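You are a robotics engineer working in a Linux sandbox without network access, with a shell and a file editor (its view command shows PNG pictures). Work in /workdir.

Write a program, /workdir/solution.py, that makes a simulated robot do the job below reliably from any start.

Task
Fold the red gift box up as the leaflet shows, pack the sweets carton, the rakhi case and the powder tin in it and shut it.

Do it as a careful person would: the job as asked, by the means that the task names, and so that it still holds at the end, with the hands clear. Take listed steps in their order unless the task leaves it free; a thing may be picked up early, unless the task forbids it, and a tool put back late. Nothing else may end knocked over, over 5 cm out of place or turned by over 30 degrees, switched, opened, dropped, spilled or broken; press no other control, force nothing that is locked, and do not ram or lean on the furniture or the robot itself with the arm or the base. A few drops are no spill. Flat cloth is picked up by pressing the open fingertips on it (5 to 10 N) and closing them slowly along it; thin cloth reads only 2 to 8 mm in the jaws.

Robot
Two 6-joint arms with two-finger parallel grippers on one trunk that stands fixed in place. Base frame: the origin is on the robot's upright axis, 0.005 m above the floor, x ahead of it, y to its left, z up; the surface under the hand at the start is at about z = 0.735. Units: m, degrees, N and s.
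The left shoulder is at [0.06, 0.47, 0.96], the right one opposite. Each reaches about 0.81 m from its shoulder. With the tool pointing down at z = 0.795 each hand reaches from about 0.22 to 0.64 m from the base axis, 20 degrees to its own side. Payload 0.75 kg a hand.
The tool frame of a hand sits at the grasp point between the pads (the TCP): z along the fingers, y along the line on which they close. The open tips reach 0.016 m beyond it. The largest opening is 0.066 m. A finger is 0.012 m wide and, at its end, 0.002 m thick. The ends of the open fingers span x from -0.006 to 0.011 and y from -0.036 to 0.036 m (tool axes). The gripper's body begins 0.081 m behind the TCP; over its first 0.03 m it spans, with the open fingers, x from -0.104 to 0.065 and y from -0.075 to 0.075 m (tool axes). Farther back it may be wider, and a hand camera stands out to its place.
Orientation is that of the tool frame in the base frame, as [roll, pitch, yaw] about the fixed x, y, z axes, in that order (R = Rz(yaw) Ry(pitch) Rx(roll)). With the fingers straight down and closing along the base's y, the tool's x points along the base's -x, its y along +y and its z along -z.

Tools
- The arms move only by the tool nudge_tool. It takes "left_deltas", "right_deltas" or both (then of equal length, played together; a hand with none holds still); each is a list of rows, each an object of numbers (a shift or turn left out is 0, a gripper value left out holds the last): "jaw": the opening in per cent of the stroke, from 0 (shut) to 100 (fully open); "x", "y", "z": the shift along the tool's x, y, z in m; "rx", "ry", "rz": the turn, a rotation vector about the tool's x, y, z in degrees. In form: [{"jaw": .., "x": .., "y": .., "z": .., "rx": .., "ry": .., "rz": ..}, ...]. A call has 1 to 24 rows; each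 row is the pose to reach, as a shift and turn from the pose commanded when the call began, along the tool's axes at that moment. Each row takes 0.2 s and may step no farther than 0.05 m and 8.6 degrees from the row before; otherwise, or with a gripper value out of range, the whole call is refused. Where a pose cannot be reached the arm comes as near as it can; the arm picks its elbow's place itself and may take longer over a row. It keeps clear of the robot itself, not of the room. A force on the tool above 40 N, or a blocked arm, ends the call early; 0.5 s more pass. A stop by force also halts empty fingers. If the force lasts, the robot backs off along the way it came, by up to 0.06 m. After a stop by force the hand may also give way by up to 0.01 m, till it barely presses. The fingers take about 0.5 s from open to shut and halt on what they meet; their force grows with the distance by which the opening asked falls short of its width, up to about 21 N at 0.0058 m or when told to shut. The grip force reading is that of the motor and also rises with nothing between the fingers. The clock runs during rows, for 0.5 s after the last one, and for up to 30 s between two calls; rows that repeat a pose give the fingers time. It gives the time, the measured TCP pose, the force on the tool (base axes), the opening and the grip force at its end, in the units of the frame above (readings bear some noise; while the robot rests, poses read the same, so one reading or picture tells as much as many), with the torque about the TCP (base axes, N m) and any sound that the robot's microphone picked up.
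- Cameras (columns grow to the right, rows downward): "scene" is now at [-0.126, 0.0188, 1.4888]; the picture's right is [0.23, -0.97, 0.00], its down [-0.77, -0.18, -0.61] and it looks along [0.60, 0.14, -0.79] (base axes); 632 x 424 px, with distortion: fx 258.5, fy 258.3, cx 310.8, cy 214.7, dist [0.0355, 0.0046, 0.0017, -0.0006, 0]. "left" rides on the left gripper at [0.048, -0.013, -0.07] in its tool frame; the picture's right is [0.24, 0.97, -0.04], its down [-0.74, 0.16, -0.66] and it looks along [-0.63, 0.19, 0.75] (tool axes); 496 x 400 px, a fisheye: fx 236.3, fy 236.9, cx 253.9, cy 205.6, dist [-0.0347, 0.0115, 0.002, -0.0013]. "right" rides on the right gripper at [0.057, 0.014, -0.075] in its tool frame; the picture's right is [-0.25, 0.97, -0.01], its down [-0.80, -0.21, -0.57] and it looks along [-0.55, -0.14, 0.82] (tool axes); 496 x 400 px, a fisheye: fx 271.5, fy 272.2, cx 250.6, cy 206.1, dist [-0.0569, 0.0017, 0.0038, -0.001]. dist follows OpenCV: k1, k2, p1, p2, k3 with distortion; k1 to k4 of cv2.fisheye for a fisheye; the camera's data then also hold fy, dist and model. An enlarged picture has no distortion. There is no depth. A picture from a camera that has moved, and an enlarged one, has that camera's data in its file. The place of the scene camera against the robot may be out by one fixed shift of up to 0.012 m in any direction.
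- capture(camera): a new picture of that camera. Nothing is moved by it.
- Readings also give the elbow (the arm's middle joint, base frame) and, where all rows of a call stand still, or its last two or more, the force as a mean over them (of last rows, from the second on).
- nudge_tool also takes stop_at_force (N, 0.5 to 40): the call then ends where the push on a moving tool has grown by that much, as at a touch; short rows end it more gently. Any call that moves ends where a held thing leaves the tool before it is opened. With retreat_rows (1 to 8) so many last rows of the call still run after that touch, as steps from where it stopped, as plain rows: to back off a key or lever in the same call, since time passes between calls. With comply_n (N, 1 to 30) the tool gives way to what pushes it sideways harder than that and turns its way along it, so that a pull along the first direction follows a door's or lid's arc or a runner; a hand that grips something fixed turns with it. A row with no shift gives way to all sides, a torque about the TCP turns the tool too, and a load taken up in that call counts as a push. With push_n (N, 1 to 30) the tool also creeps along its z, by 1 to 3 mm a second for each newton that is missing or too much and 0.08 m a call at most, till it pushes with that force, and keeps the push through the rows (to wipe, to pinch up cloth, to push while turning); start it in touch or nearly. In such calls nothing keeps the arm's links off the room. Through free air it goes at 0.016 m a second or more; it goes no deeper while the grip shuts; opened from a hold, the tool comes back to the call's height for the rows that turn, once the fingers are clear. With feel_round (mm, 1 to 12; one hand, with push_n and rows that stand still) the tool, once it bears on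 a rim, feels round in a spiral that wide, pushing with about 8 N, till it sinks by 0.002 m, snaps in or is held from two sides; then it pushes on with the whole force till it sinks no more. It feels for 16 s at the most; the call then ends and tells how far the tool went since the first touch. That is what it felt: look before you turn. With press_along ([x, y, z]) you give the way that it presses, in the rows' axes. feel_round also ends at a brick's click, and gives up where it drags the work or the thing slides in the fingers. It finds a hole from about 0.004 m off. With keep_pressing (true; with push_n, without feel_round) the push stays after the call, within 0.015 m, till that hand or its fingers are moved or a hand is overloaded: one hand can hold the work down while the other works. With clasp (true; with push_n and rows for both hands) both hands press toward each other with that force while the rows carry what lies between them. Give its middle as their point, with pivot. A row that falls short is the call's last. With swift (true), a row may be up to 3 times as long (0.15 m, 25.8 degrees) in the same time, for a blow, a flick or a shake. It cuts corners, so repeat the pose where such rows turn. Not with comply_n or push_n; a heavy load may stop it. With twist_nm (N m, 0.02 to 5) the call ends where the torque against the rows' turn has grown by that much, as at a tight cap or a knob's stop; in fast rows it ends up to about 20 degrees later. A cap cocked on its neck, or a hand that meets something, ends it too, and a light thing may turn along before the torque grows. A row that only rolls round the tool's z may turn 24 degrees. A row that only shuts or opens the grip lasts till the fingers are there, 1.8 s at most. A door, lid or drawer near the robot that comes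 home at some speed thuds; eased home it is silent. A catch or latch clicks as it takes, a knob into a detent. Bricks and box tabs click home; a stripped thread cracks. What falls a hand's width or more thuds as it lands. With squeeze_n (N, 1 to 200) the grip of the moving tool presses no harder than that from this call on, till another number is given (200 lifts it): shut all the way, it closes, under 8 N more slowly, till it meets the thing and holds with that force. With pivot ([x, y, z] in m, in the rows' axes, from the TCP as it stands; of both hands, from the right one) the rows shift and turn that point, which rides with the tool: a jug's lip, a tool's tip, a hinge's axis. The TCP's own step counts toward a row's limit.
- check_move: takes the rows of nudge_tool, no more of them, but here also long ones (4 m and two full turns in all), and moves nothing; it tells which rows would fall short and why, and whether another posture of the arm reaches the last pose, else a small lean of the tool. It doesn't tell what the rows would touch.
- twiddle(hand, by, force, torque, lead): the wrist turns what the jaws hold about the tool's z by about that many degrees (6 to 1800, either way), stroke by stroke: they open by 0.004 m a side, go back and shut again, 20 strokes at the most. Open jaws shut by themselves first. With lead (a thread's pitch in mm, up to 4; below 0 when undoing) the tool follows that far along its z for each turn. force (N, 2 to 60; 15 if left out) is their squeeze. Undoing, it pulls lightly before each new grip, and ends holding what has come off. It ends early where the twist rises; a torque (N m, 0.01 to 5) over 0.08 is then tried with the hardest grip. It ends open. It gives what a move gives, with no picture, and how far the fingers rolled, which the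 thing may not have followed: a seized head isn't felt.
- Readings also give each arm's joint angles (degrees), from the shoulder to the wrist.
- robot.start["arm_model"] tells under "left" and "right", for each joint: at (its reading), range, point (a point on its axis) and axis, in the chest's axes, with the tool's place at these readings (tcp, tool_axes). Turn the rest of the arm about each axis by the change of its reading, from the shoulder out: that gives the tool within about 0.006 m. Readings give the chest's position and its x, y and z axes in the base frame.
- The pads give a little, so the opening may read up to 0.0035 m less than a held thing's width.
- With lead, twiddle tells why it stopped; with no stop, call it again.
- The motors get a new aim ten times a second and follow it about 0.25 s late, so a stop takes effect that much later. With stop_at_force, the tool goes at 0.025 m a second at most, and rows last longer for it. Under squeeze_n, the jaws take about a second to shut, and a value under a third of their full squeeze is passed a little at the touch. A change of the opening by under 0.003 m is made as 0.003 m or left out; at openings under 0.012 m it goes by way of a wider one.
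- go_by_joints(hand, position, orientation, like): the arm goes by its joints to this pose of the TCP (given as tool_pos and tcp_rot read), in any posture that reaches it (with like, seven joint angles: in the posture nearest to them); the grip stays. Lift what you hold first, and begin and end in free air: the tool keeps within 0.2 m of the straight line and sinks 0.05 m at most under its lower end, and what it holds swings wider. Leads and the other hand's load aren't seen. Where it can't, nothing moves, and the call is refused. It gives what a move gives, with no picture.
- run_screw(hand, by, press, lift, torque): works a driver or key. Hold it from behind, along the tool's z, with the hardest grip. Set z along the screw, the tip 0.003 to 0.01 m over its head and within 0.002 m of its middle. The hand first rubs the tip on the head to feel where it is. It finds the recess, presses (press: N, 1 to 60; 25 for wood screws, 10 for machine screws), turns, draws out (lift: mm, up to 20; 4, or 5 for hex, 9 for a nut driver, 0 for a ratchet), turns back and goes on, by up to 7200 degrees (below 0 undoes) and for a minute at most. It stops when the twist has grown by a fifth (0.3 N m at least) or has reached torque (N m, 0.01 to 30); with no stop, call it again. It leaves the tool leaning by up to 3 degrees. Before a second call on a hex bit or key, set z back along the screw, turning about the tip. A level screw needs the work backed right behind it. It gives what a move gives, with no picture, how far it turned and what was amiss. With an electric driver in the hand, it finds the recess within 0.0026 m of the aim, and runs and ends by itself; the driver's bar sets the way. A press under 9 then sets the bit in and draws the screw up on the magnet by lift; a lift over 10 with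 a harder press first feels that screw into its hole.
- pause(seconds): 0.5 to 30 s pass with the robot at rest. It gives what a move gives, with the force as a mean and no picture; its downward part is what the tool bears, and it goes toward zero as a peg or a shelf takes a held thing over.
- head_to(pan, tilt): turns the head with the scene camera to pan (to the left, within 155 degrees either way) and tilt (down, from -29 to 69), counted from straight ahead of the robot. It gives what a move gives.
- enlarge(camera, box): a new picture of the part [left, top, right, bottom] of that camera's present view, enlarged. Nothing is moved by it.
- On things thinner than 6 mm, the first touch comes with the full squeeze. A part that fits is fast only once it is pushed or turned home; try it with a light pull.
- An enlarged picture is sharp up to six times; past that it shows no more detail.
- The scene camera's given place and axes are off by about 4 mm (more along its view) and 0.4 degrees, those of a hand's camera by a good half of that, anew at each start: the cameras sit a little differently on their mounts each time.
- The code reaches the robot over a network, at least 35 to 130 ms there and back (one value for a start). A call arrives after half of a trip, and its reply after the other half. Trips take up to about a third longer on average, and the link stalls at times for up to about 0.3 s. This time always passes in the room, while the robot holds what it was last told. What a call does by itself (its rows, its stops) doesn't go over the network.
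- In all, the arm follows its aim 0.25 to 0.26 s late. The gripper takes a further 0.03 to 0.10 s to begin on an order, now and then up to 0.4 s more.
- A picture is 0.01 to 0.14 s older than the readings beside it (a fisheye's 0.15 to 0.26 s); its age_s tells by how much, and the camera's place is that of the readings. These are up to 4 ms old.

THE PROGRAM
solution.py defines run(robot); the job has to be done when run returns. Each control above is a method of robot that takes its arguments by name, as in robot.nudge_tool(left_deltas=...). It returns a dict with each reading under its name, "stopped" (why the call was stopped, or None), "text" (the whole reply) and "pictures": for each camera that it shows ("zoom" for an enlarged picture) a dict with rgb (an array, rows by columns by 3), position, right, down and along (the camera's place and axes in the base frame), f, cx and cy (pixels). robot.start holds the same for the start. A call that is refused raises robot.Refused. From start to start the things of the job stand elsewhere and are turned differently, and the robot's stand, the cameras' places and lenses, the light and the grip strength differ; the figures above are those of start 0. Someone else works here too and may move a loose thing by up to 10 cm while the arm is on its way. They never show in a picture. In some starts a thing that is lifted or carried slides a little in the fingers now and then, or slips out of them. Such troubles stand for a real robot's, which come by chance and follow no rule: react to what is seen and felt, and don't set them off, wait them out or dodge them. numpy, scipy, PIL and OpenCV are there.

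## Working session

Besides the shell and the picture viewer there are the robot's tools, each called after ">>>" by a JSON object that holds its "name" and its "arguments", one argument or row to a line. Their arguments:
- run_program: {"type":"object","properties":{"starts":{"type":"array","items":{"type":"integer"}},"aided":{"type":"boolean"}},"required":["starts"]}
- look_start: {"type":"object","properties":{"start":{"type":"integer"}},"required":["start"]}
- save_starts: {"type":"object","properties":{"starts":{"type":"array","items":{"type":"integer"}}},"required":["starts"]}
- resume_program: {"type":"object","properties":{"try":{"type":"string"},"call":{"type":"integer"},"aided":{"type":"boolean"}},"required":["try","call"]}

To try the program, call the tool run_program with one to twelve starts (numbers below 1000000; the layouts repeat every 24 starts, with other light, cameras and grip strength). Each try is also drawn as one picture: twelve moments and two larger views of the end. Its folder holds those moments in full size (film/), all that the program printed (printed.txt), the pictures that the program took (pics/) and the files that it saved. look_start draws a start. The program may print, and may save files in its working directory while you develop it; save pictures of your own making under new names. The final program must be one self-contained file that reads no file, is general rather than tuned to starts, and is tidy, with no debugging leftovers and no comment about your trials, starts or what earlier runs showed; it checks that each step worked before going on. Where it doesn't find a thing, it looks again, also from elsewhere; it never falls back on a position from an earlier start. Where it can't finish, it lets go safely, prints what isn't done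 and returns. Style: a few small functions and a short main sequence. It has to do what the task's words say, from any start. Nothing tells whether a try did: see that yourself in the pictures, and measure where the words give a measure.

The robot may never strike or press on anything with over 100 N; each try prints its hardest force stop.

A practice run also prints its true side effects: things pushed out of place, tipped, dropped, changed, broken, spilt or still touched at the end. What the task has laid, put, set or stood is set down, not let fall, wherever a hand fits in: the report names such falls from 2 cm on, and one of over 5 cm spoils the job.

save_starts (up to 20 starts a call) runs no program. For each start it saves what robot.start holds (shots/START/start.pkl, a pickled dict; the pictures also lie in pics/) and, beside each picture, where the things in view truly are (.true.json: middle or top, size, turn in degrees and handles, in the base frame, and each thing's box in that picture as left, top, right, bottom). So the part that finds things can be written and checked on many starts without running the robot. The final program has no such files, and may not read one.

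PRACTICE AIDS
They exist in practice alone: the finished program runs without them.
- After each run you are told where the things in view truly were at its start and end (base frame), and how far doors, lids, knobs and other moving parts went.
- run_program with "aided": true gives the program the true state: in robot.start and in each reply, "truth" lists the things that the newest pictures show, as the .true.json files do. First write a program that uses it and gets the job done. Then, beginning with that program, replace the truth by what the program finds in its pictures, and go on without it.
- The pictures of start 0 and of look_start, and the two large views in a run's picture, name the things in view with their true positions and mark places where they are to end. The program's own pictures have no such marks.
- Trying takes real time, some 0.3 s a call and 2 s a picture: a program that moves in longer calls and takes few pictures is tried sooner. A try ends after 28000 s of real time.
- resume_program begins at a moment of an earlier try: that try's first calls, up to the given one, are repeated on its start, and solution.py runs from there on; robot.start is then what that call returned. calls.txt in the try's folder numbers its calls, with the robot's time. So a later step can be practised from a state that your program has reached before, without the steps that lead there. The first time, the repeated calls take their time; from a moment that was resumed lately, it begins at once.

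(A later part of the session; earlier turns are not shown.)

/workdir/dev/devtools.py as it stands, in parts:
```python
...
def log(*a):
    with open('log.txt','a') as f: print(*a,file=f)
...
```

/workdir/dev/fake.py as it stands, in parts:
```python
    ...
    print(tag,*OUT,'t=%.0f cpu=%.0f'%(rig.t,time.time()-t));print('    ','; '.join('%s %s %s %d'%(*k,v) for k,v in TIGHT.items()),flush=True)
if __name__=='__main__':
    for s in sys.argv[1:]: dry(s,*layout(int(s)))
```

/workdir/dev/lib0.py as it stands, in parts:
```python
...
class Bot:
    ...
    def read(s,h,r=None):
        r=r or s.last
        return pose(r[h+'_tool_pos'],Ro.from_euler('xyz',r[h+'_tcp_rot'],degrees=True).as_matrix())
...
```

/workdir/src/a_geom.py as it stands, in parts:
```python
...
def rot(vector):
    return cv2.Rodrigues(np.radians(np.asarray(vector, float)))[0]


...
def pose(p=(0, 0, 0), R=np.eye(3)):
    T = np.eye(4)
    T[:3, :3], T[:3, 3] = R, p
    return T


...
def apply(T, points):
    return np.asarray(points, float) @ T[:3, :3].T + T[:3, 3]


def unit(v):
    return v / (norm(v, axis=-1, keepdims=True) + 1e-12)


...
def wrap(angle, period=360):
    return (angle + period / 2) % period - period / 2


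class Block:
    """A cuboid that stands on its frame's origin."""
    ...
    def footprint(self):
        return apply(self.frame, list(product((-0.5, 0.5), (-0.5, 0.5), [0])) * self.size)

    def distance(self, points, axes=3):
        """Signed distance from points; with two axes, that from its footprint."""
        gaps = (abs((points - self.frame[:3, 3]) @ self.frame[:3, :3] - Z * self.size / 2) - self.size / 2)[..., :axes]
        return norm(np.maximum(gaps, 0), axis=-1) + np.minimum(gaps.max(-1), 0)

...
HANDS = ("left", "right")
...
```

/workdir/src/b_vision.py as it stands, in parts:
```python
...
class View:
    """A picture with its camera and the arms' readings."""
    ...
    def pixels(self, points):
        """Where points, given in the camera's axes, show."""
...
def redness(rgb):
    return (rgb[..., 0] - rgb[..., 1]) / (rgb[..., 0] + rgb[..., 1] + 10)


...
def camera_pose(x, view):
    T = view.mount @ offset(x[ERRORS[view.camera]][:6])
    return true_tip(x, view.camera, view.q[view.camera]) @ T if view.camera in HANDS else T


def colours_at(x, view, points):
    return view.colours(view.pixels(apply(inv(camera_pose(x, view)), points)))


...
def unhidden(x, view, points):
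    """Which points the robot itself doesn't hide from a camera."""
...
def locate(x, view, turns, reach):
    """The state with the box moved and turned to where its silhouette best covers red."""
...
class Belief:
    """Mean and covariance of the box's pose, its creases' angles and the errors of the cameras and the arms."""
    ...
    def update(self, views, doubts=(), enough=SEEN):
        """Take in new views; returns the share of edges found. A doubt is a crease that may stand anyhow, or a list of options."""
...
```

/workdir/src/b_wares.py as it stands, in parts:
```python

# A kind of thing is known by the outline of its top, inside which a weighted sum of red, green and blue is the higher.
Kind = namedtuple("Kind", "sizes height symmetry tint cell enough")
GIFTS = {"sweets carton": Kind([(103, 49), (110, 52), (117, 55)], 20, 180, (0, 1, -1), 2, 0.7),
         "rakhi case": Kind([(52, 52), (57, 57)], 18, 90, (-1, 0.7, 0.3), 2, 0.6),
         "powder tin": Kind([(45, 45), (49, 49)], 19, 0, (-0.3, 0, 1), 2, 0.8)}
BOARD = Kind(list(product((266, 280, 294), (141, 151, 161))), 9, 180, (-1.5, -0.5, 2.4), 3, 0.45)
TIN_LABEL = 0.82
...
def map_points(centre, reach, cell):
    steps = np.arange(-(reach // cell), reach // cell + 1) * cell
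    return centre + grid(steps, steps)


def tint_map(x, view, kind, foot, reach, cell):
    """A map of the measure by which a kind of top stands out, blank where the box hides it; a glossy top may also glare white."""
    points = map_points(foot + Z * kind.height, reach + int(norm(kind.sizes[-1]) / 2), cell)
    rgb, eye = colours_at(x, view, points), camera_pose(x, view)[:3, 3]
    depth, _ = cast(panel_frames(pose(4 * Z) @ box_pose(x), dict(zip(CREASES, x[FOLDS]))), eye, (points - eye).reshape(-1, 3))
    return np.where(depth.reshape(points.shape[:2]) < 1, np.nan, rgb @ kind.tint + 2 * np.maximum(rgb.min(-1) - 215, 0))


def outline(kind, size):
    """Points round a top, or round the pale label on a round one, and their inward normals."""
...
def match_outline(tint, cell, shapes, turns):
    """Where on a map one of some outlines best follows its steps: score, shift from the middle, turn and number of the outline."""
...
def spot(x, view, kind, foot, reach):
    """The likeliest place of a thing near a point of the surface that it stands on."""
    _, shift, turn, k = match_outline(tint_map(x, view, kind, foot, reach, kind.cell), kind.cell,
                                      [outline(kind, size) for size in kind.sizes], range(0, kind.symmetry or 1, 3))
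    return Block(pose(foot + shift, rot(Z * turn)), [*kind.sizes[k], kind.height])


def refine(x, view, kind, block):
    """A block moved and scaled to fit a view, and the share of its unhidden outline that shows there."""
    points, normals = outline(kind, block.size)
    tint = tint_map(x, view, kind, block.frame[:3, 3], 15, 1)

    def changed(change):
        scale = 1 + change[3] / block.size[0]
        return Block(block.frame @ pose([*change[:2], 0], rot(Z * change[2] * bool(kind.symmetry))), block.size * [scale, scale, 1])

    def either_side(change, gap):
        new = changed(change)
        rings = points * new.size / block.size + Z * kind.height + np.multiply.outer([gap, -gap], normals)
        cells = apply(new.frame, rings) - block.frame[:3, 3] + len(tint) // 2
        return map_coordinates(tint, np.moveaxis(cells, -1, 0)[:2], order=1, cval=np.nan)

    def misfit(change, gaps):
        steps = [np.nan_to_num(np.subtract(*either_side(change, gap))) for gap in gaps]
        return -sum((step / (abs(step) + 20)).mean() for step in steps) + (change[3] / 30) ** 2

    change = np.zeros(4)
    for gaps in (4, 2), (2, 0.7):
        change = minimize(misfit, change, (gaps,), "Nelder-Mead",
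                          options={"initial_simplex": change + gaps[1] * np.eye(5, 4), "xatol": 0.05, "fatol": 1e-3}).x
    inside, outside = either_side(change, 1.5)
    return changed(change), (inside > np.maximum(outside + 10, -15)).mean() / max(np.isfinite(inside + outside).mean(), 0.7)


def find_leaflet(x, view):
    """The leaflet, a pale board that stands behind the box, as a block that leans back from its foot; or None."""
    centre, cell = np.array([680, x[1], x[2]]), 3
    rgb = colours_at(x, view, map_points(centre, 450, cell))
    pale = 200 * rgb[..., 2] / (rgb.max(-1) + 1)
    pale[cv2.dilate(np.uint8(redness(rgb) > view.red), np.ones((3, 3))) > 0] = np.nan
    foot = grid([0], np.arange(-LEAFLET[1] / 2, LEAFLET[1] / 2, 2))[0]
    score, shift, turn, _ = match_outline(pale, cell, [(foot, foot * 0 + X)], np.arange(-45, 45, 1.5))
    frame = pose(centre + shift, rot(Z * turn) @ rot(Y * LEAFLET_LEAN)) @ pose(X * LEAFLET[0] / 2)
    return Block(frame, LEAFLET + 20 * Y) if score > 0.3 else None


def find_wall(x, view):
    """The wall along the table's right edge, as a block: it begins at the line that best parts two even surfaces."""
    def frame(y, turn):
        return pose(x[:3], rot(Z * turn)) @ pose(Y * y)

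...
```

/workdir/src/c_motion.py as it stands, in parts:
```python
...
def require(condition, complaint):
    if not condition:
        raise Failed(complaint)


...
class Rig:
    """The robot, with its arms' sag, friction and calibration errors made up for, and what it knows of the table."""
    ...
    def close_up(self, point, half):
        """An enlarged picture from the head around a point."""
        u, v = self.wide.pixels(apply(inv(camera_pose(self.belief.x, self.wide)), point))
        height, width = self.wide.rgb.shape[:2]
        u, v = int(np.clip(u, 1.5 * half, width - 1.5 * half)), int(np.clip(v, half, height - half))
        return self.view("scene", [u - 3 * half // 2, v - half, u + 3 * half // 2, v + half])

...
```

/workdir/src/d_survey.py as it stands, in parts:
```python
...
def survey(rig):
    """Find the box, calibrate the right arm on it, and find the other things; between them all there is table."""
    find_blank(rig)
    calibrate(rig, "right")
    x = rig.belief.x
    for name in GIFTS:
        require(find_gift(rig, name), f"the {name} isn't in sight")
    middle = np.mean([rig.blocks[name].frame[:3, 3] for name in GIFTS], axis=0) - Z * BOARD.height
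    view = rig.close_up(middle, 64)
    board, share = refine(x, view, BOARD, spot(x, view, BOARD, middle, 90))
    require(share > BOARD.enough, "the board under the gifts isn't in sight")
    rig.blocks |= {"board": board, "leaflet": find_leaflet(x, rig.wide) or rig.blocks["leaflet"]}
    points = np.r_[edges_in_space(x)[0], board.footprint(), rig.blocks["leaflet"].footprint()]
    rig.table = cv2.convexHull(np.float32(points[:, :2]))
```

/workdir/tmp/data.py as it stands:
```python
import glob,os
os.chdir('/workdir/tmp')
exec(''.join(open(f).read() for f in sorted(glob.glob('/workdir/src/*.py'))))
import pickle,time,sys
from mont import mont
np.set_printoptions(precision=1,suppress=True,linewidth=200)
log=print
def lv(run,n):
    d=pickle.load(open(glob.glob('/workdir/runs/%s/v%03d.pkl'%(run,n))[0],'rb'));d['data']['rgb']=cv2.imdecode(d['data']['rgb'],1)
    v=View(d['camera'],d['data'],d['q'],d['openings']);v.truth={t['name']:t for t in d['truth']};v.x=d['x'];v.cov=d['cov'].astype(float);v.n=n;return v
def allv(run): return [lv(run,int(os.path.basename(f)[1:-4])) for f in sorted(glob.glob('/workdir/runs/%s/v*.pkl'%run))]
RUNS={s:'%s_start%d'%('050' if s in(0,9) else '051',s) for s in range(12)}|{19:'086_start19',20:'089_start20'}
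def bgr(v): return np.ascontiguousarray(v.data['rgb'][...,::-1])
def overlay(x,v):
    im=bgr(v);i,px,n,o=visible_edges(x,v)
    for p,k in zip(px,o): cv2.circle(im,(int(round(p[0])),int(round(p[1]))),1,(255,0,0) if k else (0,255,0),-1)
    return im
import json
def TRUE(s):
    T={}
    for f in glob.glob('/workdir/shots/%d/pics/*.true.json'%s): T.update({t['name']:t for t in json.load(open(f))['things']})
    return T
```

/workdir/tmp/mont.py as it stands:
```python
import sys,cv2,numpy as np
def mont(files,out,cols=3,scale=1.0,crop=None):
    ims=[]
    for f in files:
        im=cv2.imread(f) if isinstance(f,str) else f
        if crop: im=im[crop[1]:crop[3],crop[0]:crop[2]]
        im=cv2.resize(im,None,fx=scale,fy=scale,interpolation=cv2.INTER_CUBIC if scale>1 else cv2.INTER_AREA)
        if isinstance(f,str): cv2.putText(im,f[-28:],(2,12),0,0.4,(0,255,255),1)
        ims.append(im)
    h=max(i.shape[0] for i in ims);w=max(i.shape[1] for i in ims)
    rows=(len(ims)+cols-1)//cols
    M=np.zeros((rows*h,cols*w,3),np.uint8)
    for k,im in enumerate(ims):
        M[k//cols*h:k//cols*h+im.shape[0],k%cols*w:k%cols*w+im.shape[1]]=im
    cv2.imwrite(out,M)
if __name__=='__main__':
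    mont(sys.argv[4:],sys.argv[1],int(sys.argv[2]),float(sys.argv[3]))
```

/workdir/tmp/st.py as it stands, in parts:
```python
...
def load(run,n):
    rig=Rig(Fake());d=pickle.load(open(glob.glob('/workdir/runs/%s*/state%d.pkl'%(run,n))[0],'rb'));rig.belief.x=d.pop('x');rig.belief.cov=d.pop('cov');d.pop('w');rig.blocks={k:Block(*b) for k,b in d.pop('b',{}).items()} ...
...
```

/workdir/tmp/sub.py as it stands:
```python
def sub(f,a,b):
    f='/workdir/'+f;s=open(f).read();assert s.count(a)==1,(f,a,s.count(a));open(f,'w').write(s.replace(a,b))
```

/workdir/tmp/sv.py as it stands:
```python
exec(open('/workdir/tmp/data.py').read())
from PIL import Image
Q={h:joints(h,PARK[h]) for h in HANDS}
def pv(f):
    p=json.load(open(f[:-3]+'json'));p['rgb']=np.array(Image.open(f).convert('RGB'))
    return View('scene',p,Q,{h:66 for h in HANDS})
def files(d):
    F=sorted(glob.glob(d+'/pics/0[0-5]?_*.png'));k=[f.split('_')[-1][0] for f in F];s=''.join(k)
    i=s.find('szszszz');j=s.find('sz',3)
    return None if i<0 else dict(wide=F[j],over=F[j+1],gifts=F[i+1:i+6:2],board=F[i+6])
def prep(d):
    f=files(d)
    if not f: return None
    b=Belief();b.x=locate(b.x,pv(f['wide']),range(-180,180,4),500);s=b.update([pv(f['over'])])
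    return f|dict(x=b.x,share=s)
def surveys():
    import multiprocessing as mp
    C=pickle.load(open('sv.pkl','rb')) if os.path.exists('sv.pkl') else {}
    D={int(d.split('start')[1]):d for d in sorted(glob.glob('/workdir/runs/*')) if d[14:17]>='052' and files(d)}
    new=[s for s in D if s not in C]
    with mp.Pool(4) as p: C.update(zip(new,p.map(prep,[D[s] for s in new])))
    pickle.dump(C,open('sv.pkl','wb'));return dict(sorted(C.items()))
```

```bash
cd /workdir; cat > tmp/b3.py <<'EOF'
exec(open('/workdir/tmp/sv.py').read())
ims=[]
for d in sorted(glob.glob('/workdir/runs/099*')):
    V=allv(os.path.basename(d));x=V[-8].x;T=V[-8].truth;o=[]
    for i,(n,k) in enumerate(GIFTS.items()):
        t=1000*np.array(T[n]['centre']);t[2]=x[2]+9
        w=spot(x,V[-8],k,np.array([450,0,x[2]+9]),450).frame[:3,3]
        b,q=refine(x,V[i-7],k,spot(x,V[i-7],k,t,40));b2,q2=refine(x,V[i-3],k,spot(x,V[i-3],k,t,40))
        o.append('%s wide%.0f e%.1f %.2f hand %.2f'%(n[0],norm(w-t),norm(b.frame[:3,3]-t),q,q2))
    v=V[-4];m=np.mean([1000*np.array(T[n]['centre']) for n in GIFTS],0);m[2]=x[2]
    print(d[-4:],*o,sep=' | ')
    ims.append(colours_at(x,v,map_points(m+9*Z,220,1.5))[::-1,::-1,::-1].astype(np.uint8).copy())
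mont(ims,'m.png',4,1)
EOF
python3 tmp/b3.py
```

```text
1004 | s wide6 e6.4 1.00 hand 1.00 | r wide6 e5.0 0.96 hand 0.97 | p wide4 e6.1 1.00 hand 0.93
1006 | s wide5 e4.5 1.00 hand 0.98 | r wide2 e3.0 0.97 hand 0.95 | p wide3 e1.6 1.00 hand 1.00
1037 | s wide2 e2.5 1.00 hand 1.00 | r wide3 e4.3 0.95 hand 0.96 | p wide2 e3.0 1.00 hand 0.88
1050 | s wide5 e5.4 1.00 hand 1.00 | r wide4 e4.8 0.95 hand 0.95 | p wide5 e4.9 1.00 hand 1.00
1054 | s wide4 e4.2 1.00 hand 1.00 | r wide6 e5.3 0.97 hand 0.98 | p wide3 e2.6 1.00 hand 1.00
1063 | s wide7 e7.7 1.00 hand 1.00 | r wide6 e7.6 0.96 hand 0.96 | p wide6 e7.3 1.00 hand 1.00
1079 | s wide4 e3.2 1.00 hand 0.89 | r wide4 e3.1 0.96 hand 0.96 | p wide6 e3.1 1.00 hand 1.00
1091 | s wide3 e3.3 1.00 hand 1.00 | r wide4 e2.8 0.97 hand 0.96 | p wide5 e3.4 1.00 hand 1.00
```

View /workdir/tmp/m.png

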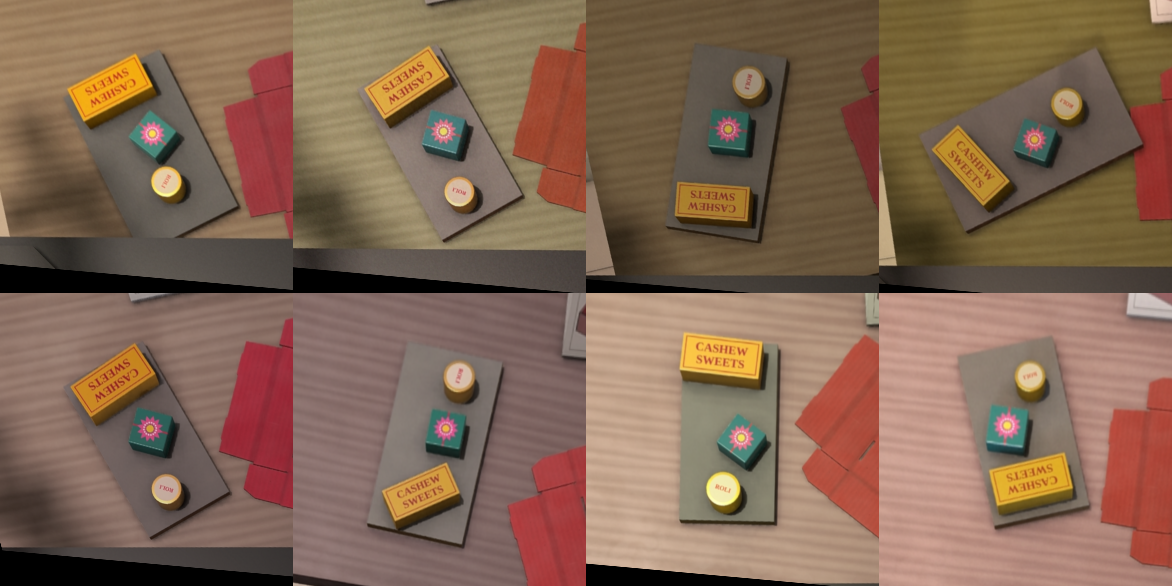

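```bash
cd /workdir && cat > tmp/e.py <<'EOF'
exec(open('/workdir/tmp/sub.py').read())
f='/workdir/src/b_wares.py'
sub(f,'''inside which a weighted sum of red, green and blue is the higher.
Kind = namedtuple("Kind", "sizes height symmetry tint cell enough")''','''inside which a weighted sum of red, green and blue is the higher
# and has some least value.
Kind = namedtuple("Kind", "sizes height symmetry tint cell enough least", defaults=[-15])''')
sub(f,'9, 180, (-1.5, -0.5, 2.4), 3, 0.45)','9, 180, None, 3, 0.45, -np.inf)')
sub(f,'outside + 10, -15)','outside + 10, kind.least)')
sub(f,'''def find_leaflet(x, view):''','''def find_board(x, view, gifts, middle):
    """The board under the gifts, known by how the colour close round them differs from that farther off; or None."""
    points = map_points(middle, 240, 4)
    rgb, gap = colours_at(x, view, points), np.min([gift.distance(points, 2) for gift in gifts], axis=0)
    plain = (redness(rgb) < view.red) & unhidden(x, view, points.reshape(-1, 3)).reshape(gap.shape)
    near, far = (np.median(rgb[plain & (low < gap) & (gap < high)], axis=0) for low, high in ((10, 22), (65, 100)))
    kind = BOARD._replace(tint=3 * unit(near - far - 0.7 * unit(far) * (unit(far) @ (near - far))))
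    board, share = refine(x, view, kind, spot(x, view, kind, middle - Z * kind.height, 90))
    return board if share > kind.enough else None


def find_leaflet(x, view):''')
sub('/workdir/src/d_survey.py','''    middle = np.mean([rig.blocks[name].frame[:3, 3] for name in GIFTS], axis=0) - Z * BOARD.height
    view = rig.close_up(middle, 64)
    board, share = refine(x, view, BOARD, spot(x, view, BOARD, middle, 90))
    require(share > BOARD.enough, "the board under the gifts isn't in sight")
''','''    gifts = [rig.blocks[name] for name in GIFTS]
    middle = np.mean([gift.frame[:3, 3] for gift in gifts], axis=0)
    board = find_board(x, rig.close_up(middle, 64), gifts, middle)
    require(board, "the board under the gifts isn't in sight")
''')
EOF
python3 tmp/e.py; cat > tmp/b4.py <<'EOF'
exec(open('/workdir/tmp/sv.py').read())
import multiprocessing as mp
cv2.setNumThreads(1)
L={}
for s in list(range(12))+list(range(1000,1100)): L.setdefault(s%24,{}).update(TRUE(s))
J=[(s,f['x'],f['board']) for s,f in surveys().items()]+[(int(d[-4:]),None,os.path.basename(d)) for d in sorted(glob.glob('/workdir/runs/099*'))]
_r=refine;S=[]
def refine(*a):
    r=_r(*a);S.append(r);return r
def job(j):
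    s,x,f=j;T=L[s%24]
    if x is None: v=allv(f)[-4];x=v.x
    else: v=pv(f)
    off=x[:3]-1000*np.array(T['red gift box']['centre']);G=[];e=[]
    for n,k in GIFTS.items():
        t=1000*np.array(T[n]['centre'])+off;t[2]=x[2]+9;G.append(_r(x,v,k,spot(x,v,k,t,30))[0]);e.append(G[-1].frame[:3,3]-t)
    m=np.mean([g.frame[:3,3] for g in G],0);find_board(x,v,G,m);b,q=S[-1]
    t=T['small project board'];B=Block(pose(1000*np.array(t['centre'])+off+np.mean(e,0),rot(Z*t['yaw'])),1000*np.array(t['size']))
    return '%d:%.2f/%.0f'%(s,q,norm((b.footprint()[:,None]-B.footprint())[...,:2],axis=2).min(1).max())
with mp.Pool(2) as p: print(*p.map(job,J))
EOF
time OMP_NUM_THREADS=1 python3 tmp/b4.py
```

```text
Traceback (most recent call last):
  File "/workdir/tmp/e.py", line 3, in <module>
    sub(f,'''inside which a weighted sum of red, green and blue is the higher.
    ~~~^^^^^^^^^^^^^^^^^^^^^^^^^^^^^^^^^^^^^^^^^^^^^^^^^^^^^^^^^^^^^^^^^^^^^^^
  File "<string>", line 2, in sub
FileNotFoundError: [Errno 2] No such file or directory: '/workdir//workdir/src/b_wares.py'
multiprocessing.pool.RemoteTraceback: 
"""
Traceback (most recent call last):
  File "/workdir/tmp/b4.py", line 17, in job
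    m=np.mean([g.frame[:3,3] for g in G],0);find_board(x,v,G,m);b,q=S[-1]
                                            ^^^^^^^^^^
NameError: name 'find_board' is not defined. Did you mean: 'find_blank'?
"""

The above exception was the direct cause of the following exception:

Traceback (most recent call last):
  File "/workdir/tmp/b4.py", line 20, in <module>
    with mp.Pool(2) as p: print(*p.map(job,J))
                                 ~~~~~^^^^^^^
NameError: name 'find_board' is not defined

real	0m2.706s
user	0m4.260s
sys	0m0.286s
```

```bash
cd /workdir && sed -i "s#'/workdir/src#'src#" tmp/e.py && python3 tmp/e.py && time OMP_NUM_THREADS=1 python3 tmp/b4.py 2>&1 | tail -5
```

```text
0:0.76/19 1:0.93/9 2:0.90/8 3:0.92/8 4:0.88/30 5:1.00/9 6:0.88/13 7:0.98/6 8:0.99/8 9:0.94/8 10:0.97/8 11:0.92/7 12:0.79/11 13:0.97/9 14:0.81/14 15:1.00/6 16:0.92/11 17:0.94/10 18:1.00/3 19:0.75/24 20:0.82/2 21:0.76/20 22:0.88/10 23:0.83/14 29:0.98/7 30:0.90/13 32:0.98/3 33:0.89/9 43:0.67/204 44:0.80/7 245:0.93/7 246:0.89/14 248:0.96/8 249:0.95/9 259:0.91/13 260:0.71/5 1004:0.77/6 1006:0.81/13 1037:1.00/1 1050:1.00/2 1054:0.86/14 1063:0.83/5 1079:0.90/12 1091:1.00/7
real	0m46.856s
user	1m22.431s
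sys	0m1.033s
```

```bash
cd /workdir && python3 - <<'EOF'
s=open('tmp/b4.py').read()
s=s.replace("    return '%d:","""    if len(sys.argv)>1:
        im=colours_at(x,v,map_points(m,230,2))[...,::-1].astype(np.uint8).copy();tm=tint_map(x,v,K[-1],m-9*Z,230-167,2);tm=np.nan_to_num(tm-np.nanmedian(tm));t2=np.uint8(np.clip(100+2*tm,0,255))[...,None].repeat(3,2)
        for bl,c in((b,(255,0,0)),(B,(0,255,0))):
            for p in apply(bl.frame,outline(BOARD,bl.size)[0][::3]): cv2.circle(im,tuple(np.int32(((p-m)[1::-1]/2+115).round())),0,c,-1)
        cv2.imwrite('bb%d.png'%s,np.r_[im[::-1,::-1],cv2.resize(t2,im.shape[:2])[::-1,::-1]])
    return '%d:""").replace("S.append(r);","S.append(r);K.append(a[2]);").replace("S=[]","S=[];K=[]").replace("p.map(job,J)","p.map(job,[j for j in J if len(sys.argv)<2 or str(j[0]) in sys.argv])")
open('tmp/b4.py','w').write(s)
EOF
OMP_NUM_THREADS=1 python3 tmp/b4.py 0 4 19 21 43; cd tmp; python3 mont.py m.png 5 1 bb{0,4,19,21,43}.png
```

```text
0:0.76/19 4:0.88/30 19:0.75/24 21:0.76/20 43:0.67/204
```

View /workdir/tmp/m.png

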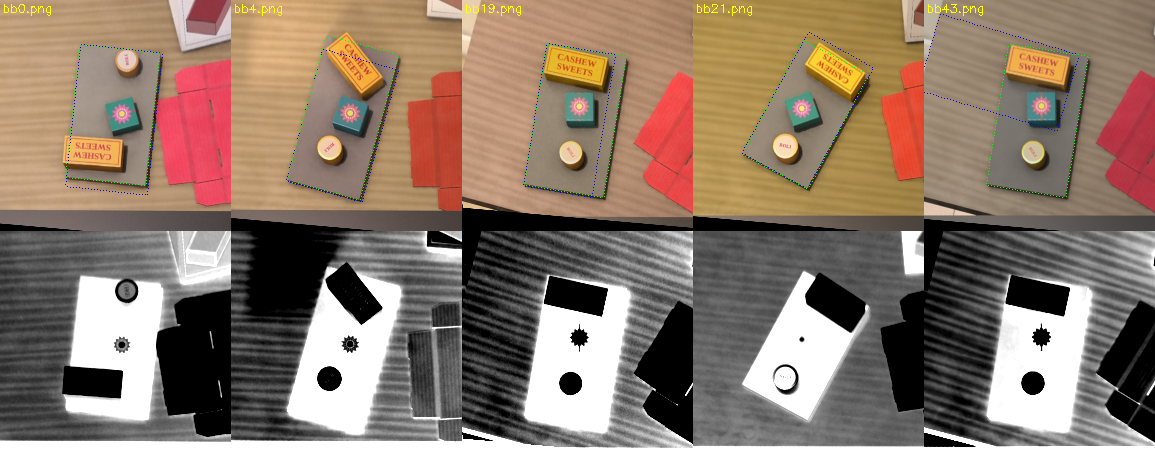

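```bash
cd /workdir && cp src/b_wares.py tmp/bw.bak && for k in 0.8 1.0; do cp tmp/bw.bak src/b_wares.py; python3 - <<EOF
exec(open('/workdir/tmp/sub.py').read())
sub('src/b_wares.py','''    kind = BOARD._replace(tint=3 * unit(near - far - 0.7 * unit(far) * (unit(far) @ (near - far))))
''','''    tint = near - far - $k * unit(far) * (unit(far) @ (near - far))
    kind = BOARD._replace(tint=25 * tint / (tint @ (near - far)))
''')
EOF
OMP_NUM_THREADS=1 python3 tmp/b4.py 2>&1 | tail -5; done
```

```text
0:0.65/7 1:0.66/6 2:0.53/12 3:0.59/9 4:0.82/31 5:0.65/7 6:0.76/16 7:0.80/11 8:0.86/8 9:0.90/8 10:0.67/7 11:0.63/7 12:0.67/7 13:0.95/9 14:0.77/14 15:0.94/6 16:0.62/10 17:0.71/10 18:1.00/3 19:0.61/28 20:0.75/2 21:0.72/19 22:0.78/13 23:0.75/14 29:0.60/7 30:0.76/16 32:0.97/2 33:0.53/9 43:0.56/27 44:0.44/7 245:0.55/7 246:0.76/17 248:0.66/5 249:0.81/8 259:0.65/27 260:0.74/2 1004:0.55/7 1006:0.77/13 1037:1.00/1 1050:1.00/2 1054:0.52/15 1063:0.78/5 1079:0.74/13 1091:0.48/7
0:0.90/2 1:0.92/2 2:0.91/3 3:0.99/1 4:0.83/8 5:1.00/2 6:0.79/10 7:0.81/6 8:0.99/2 9:0.92/2 10:0.91/3 11:1.00/3 12:1.00/4 13:0.93/3 14:0.77/13 15:0.80/9 16:0.91/2 17:0.81/14 18:1.00/3 19:0.78/9 20:0.75/2 21:0.72/19 22:0.80/14 23:0.59/65 29:1.00/1 30:0.60/69 32:0.97/2 33:0.91/2 43:0.82/19 44:0.71/4 245:1.00/1 246:0.60/70 248:0.97/2 249:0.92/4 259:0.83/18 260:0.76/2 1004:0.75/2 1006:0.80/15 1037:1.00/1 1050:1.00/2 1054:0.80/15 1063:0.79/5 1079:0.71/30 1091:0.99/3
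```

```bash
cd /workdir && python3 - <<'EOF'
exec(open('/workdir/tmp/sub.py').read())
f='src/b_wares.py'
s=open(f).read()
a,b=s.index('def find_board'),s.index('def find_leaflet')
s=s[:a]+'''def find_board(x, view, gifts, middle):
    """The board under the gifts, known by how the hue close round them differs from that farther off; or None."""
    cell = 3
    points = map_points(middle, 240, cell)
    rgb, gap = colours_at(x, view, points), np.min([gift.distance(points, 2) for gift in gifts], axis=0)
    hue, shown = unit(rgb), unhidden(x, view, points.reshape(-1, 3)).reshape(gap.shape)
    near, far = (np.median(hue[shown & (redness(rgb) < view.red) & (low < gap) & (gap < high)], axis=0) for low, high in ((10, 22), (65, 100)))
    likeness = np.where(shown & (gap > 8), 30 * np.clip((hue - far) @ unit(near - far) / norm(near - far), 0.1, 0.9), np.nan)
    score, shift, turn, k = match_outline(likeness, cell, [outline(BOARD, size) for size in BOARD.sizes], range(0, 180, 2))
    LASTB.append((Block(pose(middle + shift - Z * BOARD.height, rot(Z * turn)), [*BOARD.sizes[k], BOARD.height]),score,likeness))
    return LASTB[-1][0] if score > 0.2 else None


'''+s[b:]
open(f,'w').write(s)
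s=open('tmp/b4.py').read()
s=s.replace("b,q=S[-1]","b,q,tm=LASTB[-1]").replace("S=[];","S=[];LASTB=[];").replace("tm=tint_map(x,v,K[-1],m-9*Z,230-167,2);tm=np.nan_to_num(tm-np.nanmedian(tm));t2=np.uint8(np.clip(100+2*tm,0,255))","t2=np.uint8(np.nan_to_num(tm)*9)")
open('tmp/b4.py','w').write(s)
EOF
time OMP_NUM_THREADS=1 python3 tmp/b4.py 2>&1 | tail -5
```

```text
0:0.54/2 1:0.52/5 2:0.49/5 3:0.52/1 4:0.52/7 5:0.54/4 6:0.47/12 7:0.55/4 8:0.52/8 9:0.52/6 10:0.53/6 11:0.48/5 12:0.55/2 13:0.56/4 14:0.46/5 15:0.58/6 16:0.51/4 17:0.54/5 18:0.58/2 19:0.47/19 20:0.45/4 21:0.43/5 22:0.42/4 23:0.41/4 29:0.52/4 30:0.48/8 32:0.52/8 33:0.51/6 43:0.46/19 44:0.43/4 245:0.52/4 246:0.47/12 248:0.53/7 249:0.54/6 259:0.46/19 260:0.44/4 1004:0.42/4 1006:0.43/4 1037:0.54/4 1050:0.60/2 1054:0.41/4 1063:0.54/4 1079:0.42/4 1091:0.48/6
real	0m53.074s
user	1m34.078s
sys	0m0.896s
```

```bash
cd /workdir && python3 - <<'EOF'
exec(open('/workdir/tmp/sub.py').read())
f='src/b_wares.py'
s=open(f).read()
a,b=s.index('def find_board'),s.index('def find_leaflet')
s=s[:a]+'''def find_board(x, view, gifts, middle):
    """The board under the gifts, known by how the hue close round them differs from that farther off; or None."""
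    points = map_points(middle, 240, BOARD.cell)
    rgb, gap = colours_at(x, view, points), np.min([gift.distance(points, 2) for gift in gifts], axis=0)
    hue, shown = unit(rgb), unhidden(x, view, points.reshape(-1, 3)).reshape(gap.shape) & (gap > 8)
    near, far = (np.median(hue[shown & (redness(rgb) < view.red) & ring], axis=0) for ring in (abs(gap - 16) < 6, abs(gap - 82) < 18))
    likeness = np.where(shown, 30 * np.clip((hue - far) @ unit(near - far) / norm(near - far), 0.1, 0.9), np.nan)
    score, shift, turn, k = match_outline(likeness, BOARD.cell, [outline(BOARD, size) for size in BOARD.sizes], range(0, 180, 2))
    frame = pose(middle + shift - Z * BOARD.height, rot(Z * turn))
    return Block(frame, [*BOARD.sizes[k], BOARD.height]) if score > BOARD.enough else None


'''+s[b:]
open(f,'w').write(s)
sub(f,'''is the higher
# and has some least value.
Kind = namedtuple("Kind", "sizes height symmetry tint cell enough least", defaults=[-15])''','''is the higher.
Kind = namedtuple("Kind", "sizes height symmetry tint cell enough")''')
sub(f,'None, 3, 0.45, -np.inf)','None, 3, 0.25)')
sub(f,'kind.least','-15')
EOF
cat > tmp/b5.py <<'EOF'
exec(open('/workdir/tmp/sv.py').read())
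import multiprocessing as mp,types
cv2.setNumThreads(1)
L={}
for s in list(range(12))+list(range(1000,1100)): L.setdefault(s%24,{}).update(TRUE(s))
_m=match_outline;M=[]
def match_outline(*a):
    M.append(_m(*a));return M[-1]
SV=surveys()
def foot(l): return apply(l.frame,(-60,0,0))
def job1(s):
    f=SV[s];w=pv(f['wide']);l=find_leaflet(f['x'],w);return s,M[-1][0],foot(l)-f['x'][:3]
def job(s):
    T=L[s%24];st=pickle.load(open('/workdir/shots/%d/start.pkl'%s,'rb'));rig=Rig(types.SimpleNamespace(start=st))
    v=View('scene',st['pictures']['scene'],{h:rig.q(h) for h in HANDS},{h:66 for h in HANDS});x=rig.belief.x;t=T['red gift box'];x[:3]=1000*np.array(t['centre']);x[5]=wrap(t['yaw']+180)
    G=[Block(pose([*1000*np.array(T[n]['centre'][:2]),x[2]+9],rot(Z*T[n]['yaw'])),1000*np.array(T[n]['size'])) for n in GIFTS]
    b=find_board(x,v,G,np.mean([g.frame[:3,3] for g in G],0));q=M[-1][0]
    t=T['small project board'];B=Block(pose(1000*np.array(t['centre']),rot(Z*t['yaw'])),1000*np.array(t['size']))
    l=find_leaflet(x,v);ql=M[-1][0];y=locate(Belief().x,v,range(-180,180,4),500)
    return s,q,b and norm((b.footprint()[:,None]-B.footprint())[...,:2],axis=2).min(1).max(),ql,l and norm(foot(l)-x[:3]-REF[s%24]),norm((y-x)[[0,1,5]])
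with mp.Pool(2) as p: R=p.map(job1,SV)
REF={s:f for s,_,f in R}
print('leaflet',*['%d:%.2f/%.0f'%(s,q,norm(f-REF[s%24])) for s,q,f in R])
with mp.Pool(2) as p: R=p.map(job,range(1000,1100))
pickle.dump(R,open('b5.pkl','wb'))
print('board',[(r[0],round(r[1],2),r[2] and round(r[2])) for r in R if r[2] is None or r[2]>28 or r[1]<.3])
print('leaf',[(r[0],round(r[3],2),r[4] and round(r[4])) for r in R if r[4] is None or r[4]>40])
print('box',[(r[0],round(r[5])) for r in R if r[5]>30])
EOF
time OMP_NUM_THREADS=1 python3 tmp/b5.py 2>&1 | tail -8
```

```text
leaflet 0:0.69/0 1:0.66/0 2:0.64/0 3:0.57/0 4:0.66/0 5:0.61/0 6:0.57/0 7:0.56/0 8:0.69/0 9:0.73/0 10:0.61/0 11:0.52/0 12:0.48/0 13:0.63/0 14:0.61/0 15:0.71/0 16:0.52/0 17:0.51/0 18:0.64/0 19:0.56/0 20:0.67/0 21:0.67/0 22:0.63/0 23:0.67/0 29:0.47/0 30:0.61/0 32:0.55/5 33:0.67/3 43:0.60/10 44:0.73/2 245:0.39/90 246:0.54/6 248:0.71/4 249:0.59/4 259:0.66/0 260:0.69/1
board [(1043, 0.27, 8), (1091, 0.25, 19), (1099, 0.42, 35)]
leaf [(1004, 0.29, None), (1028, 0.35, 183), (1037, 0.49, 282), (1052, 0.24, None), (1054, 0.44, 362), (1059, 0.34, 283), (1076, 0.26, None), (1081, 0.51, 132)]
box [(1042, 30), (1091, 36), (1093, 226)]
real	2m0.456s
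user	3m44.409s
sys	0m2.669s
```

```bash
cd /workdir && cat > tmp/b6.py <<'EOF'
exec(open('/workdir/tmp/sv.py').read())
import types
L={}
for s in list(range(12))+list(range(1000,1100)): L.setdefault(s%24,{}).update(TRUE(s))
SV=surveys()
def shot(s):
    T=L[s%24];st=pickle.load(open('/workdir/shots/%d/start.pkl'%s,'rb'));rig=Rig(types.SimpleNamespace(start=st))
    v=View('scene',st['pictures']['scene'],{h:rig.q(h) for h in HANDS},{h:66 for h in HANDS});x=rig.belief.x;t=T['red gift box'];x[:3]=1000*np.array(t['centre']);x[5]=wrap(t['yaw']+180);return x,v
def parked(s):
    if s in SV: return SV[s]['x'],pv(SV[s]['wide'])
    v=allv('099_start%d'%s)[-8];return v.x,v
if __name__=='__main__':
  ims=[]
  for s,(x,v) in [(s,parked(s)) for s in(245,1037,1054,1063)]+[(s,shot(s)) for s in(1037,1054,1059,1081,1093,1028)]:
    l=find_leaflet(x,v);im=bgr(v)
    if l: cv2.line(im,*[tuple(np.int32(p)) for p in v.pixels(apply(inv(camera_pose(x,v))@l.frame,[(-60,-212,0),(-60,212,0)]))],(255,0,0),1)
    u=int(np.clip(v.pixels(apply(inv(camera_pose(x,v)),[650,x[1],x[2]]))[0],125,500));im=im[60:270,u-125:u+125].copy();cv2.putText(im,str(s),(2,12),0,.45,(0,255,255),1);ims.append(im)
  mont(ims,'m.png',5,1)
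EOF
python3 tmp/b6.py
```

```text
(no output)
```

View /workdir/tmp/m.png

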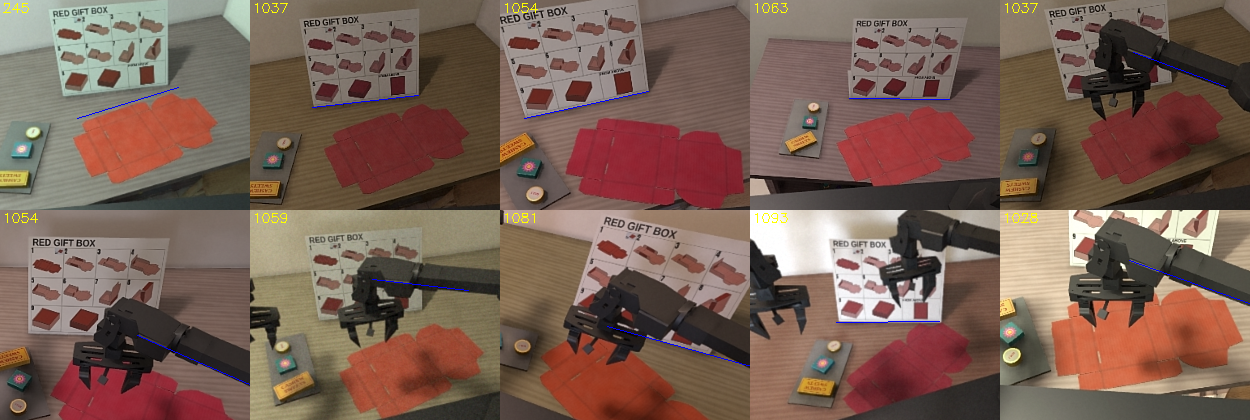

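```bash
cd /workdir && cat > tmp/b7.py <<'EOF'
__name__='x';exec(open('/workdir/tmp/b6.py').read())
_m=match_outline;M=[]
def match_outline(*a):
    M.append(_m(*a));return M[-1]
R={};o=[];W={}
for s in list(SV)+[1037,1004,1063,1091,1006,1054,1050,1079]:
    x,v=parked(s);l=find_leaflet(x,v);R[s]=apply(l.frame,(-60,0,0))-x[:3];o.append('%d:%.2f/%.0f'%(s,M[-1][0],norm(R[s]-(pickle.load(open('b7.pkl','rb')) if os.path.exists('b7.pkl') else R)[s%24])))
    if len(sys.argv)>1:
        w=find_wall(x,v);W[s]=np.array([w.distance(np.array([a,-600,800.])) for a in(300,600)]);o[-1]+='/w%.0f'%abs(W[s]-W[s%24]).max()
if not os.path.exists('b7.pkl'): pickle.dump(R,open('b7.pkl','wb'))
else: print(*o)
EOF
python3 tmp/b7.py; python3 - <<'EOF'
exec(open('/workdir/tmp/sub.py').read())
sub('src/b_wares.py','pale = 200 * rgb[..., 2] / (rgb.max(-1) + 1)','pale = 100 * rgb[..., 2] / (rgb.max(-1) + 1) + 60 * np.log(rgb[..., 2] + 30)')
sub('src/b_wares.py','np.ones((3, 3))','np.ones((5, 5))')
EOF
python3 tmp/b7.py w
```

```text
0:0.72/3/w0 1:0.67/3/w0 2:0.67/7/w0 3:0.60/4/w0 4:0.71/4/w0 5:0.65/4/w0 6:0.61/3/w0 7:0.63/4/w0 8:0.70/0/w0 9:0.73/4/w0 10:0.64/7/w0 11:0.59/0/w0 12:0.56/3/w0 13:0.62/7/w0 14:0.69/0/w0 15:0.72/3/w0 16:0.58/3/w0 17:0.58/3/w0 18:0.69/3/w0 19:0.66/3/w0 20:0.72/0/w0 21:0.64/0/w0 22:0.64/0/w0 23:0.68/4/w0 29:0.57/4/w15 30:0.63/3/w15 32:0.63/4/w84 33:0.71/2/w103 43:0.69/3/w18 44:0.76/2/w18 245:0.50/3/w17 246:0.64/3/w2 248:0.72/3/w121 249:0.66/13/w22 259:0.70/3/w6 260:0.73/1/w1 1037:0.71/1/w19 1004:0.67/1/w9 1063:0.54/8/w18 1091:0.57/0/w12 1006:0.63/4/w17 1054:0.67/4/w1 1050:0.76/3/w10 1079:0.56/6/w12
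```

```bash
cd /workdir; cat > tmp/b8.py <<'EOF'
__name__='x';exec(open('/workdir/tmp/b6.py').read())
ims=[]
for s in map(int,sys.argv[1:]):
    x,v=parked(s);w=find_wall(x,v);im=bgr(v)
    for p in v.pixels(apply(inv(camera_pose(x,v))@w.frame,[(a,250,100) for a in range(-100,500,25)])): cv2.circle(im,tuple(np.int32(p)),1,(255,0,0),-1)
    print(s,[round(w.distance(np.array([a,-600,800.]))) for a in(300,600)])
    im=im[70:290,420:].copy();cv2.putText(im,str(s),(2,12),0,.45,(0,255,255),1);ims.append(im)
mont(ims,'m.png',6,1)
EOF
python3 tmp/b8.py 8 32 248 9 33 249
```

```text
8 [433, 464]
32 [349, 422]
248 [312, 434]
9 [524, 524]
33 [421, 494]
249 [502, 502]
```

View /workdir/tmp/m.png

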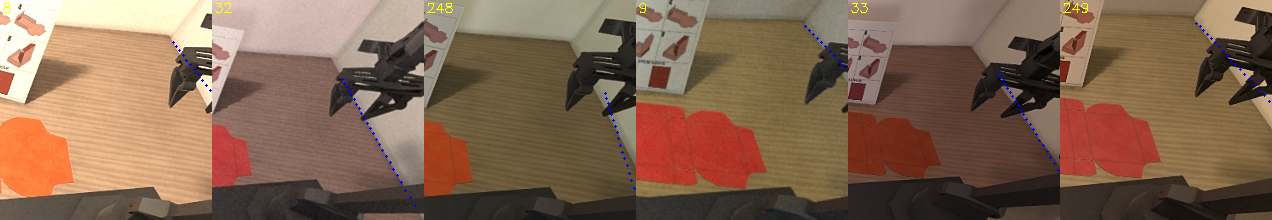

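```bash
cd /workdir && ./fin && cp solution.py old/final_100.py && grep -n "truth\|pickle\|open(\|LASTB" solution.py; python3 -c "import solution"
```

```text
 1781 11238 86621 solution.py
```

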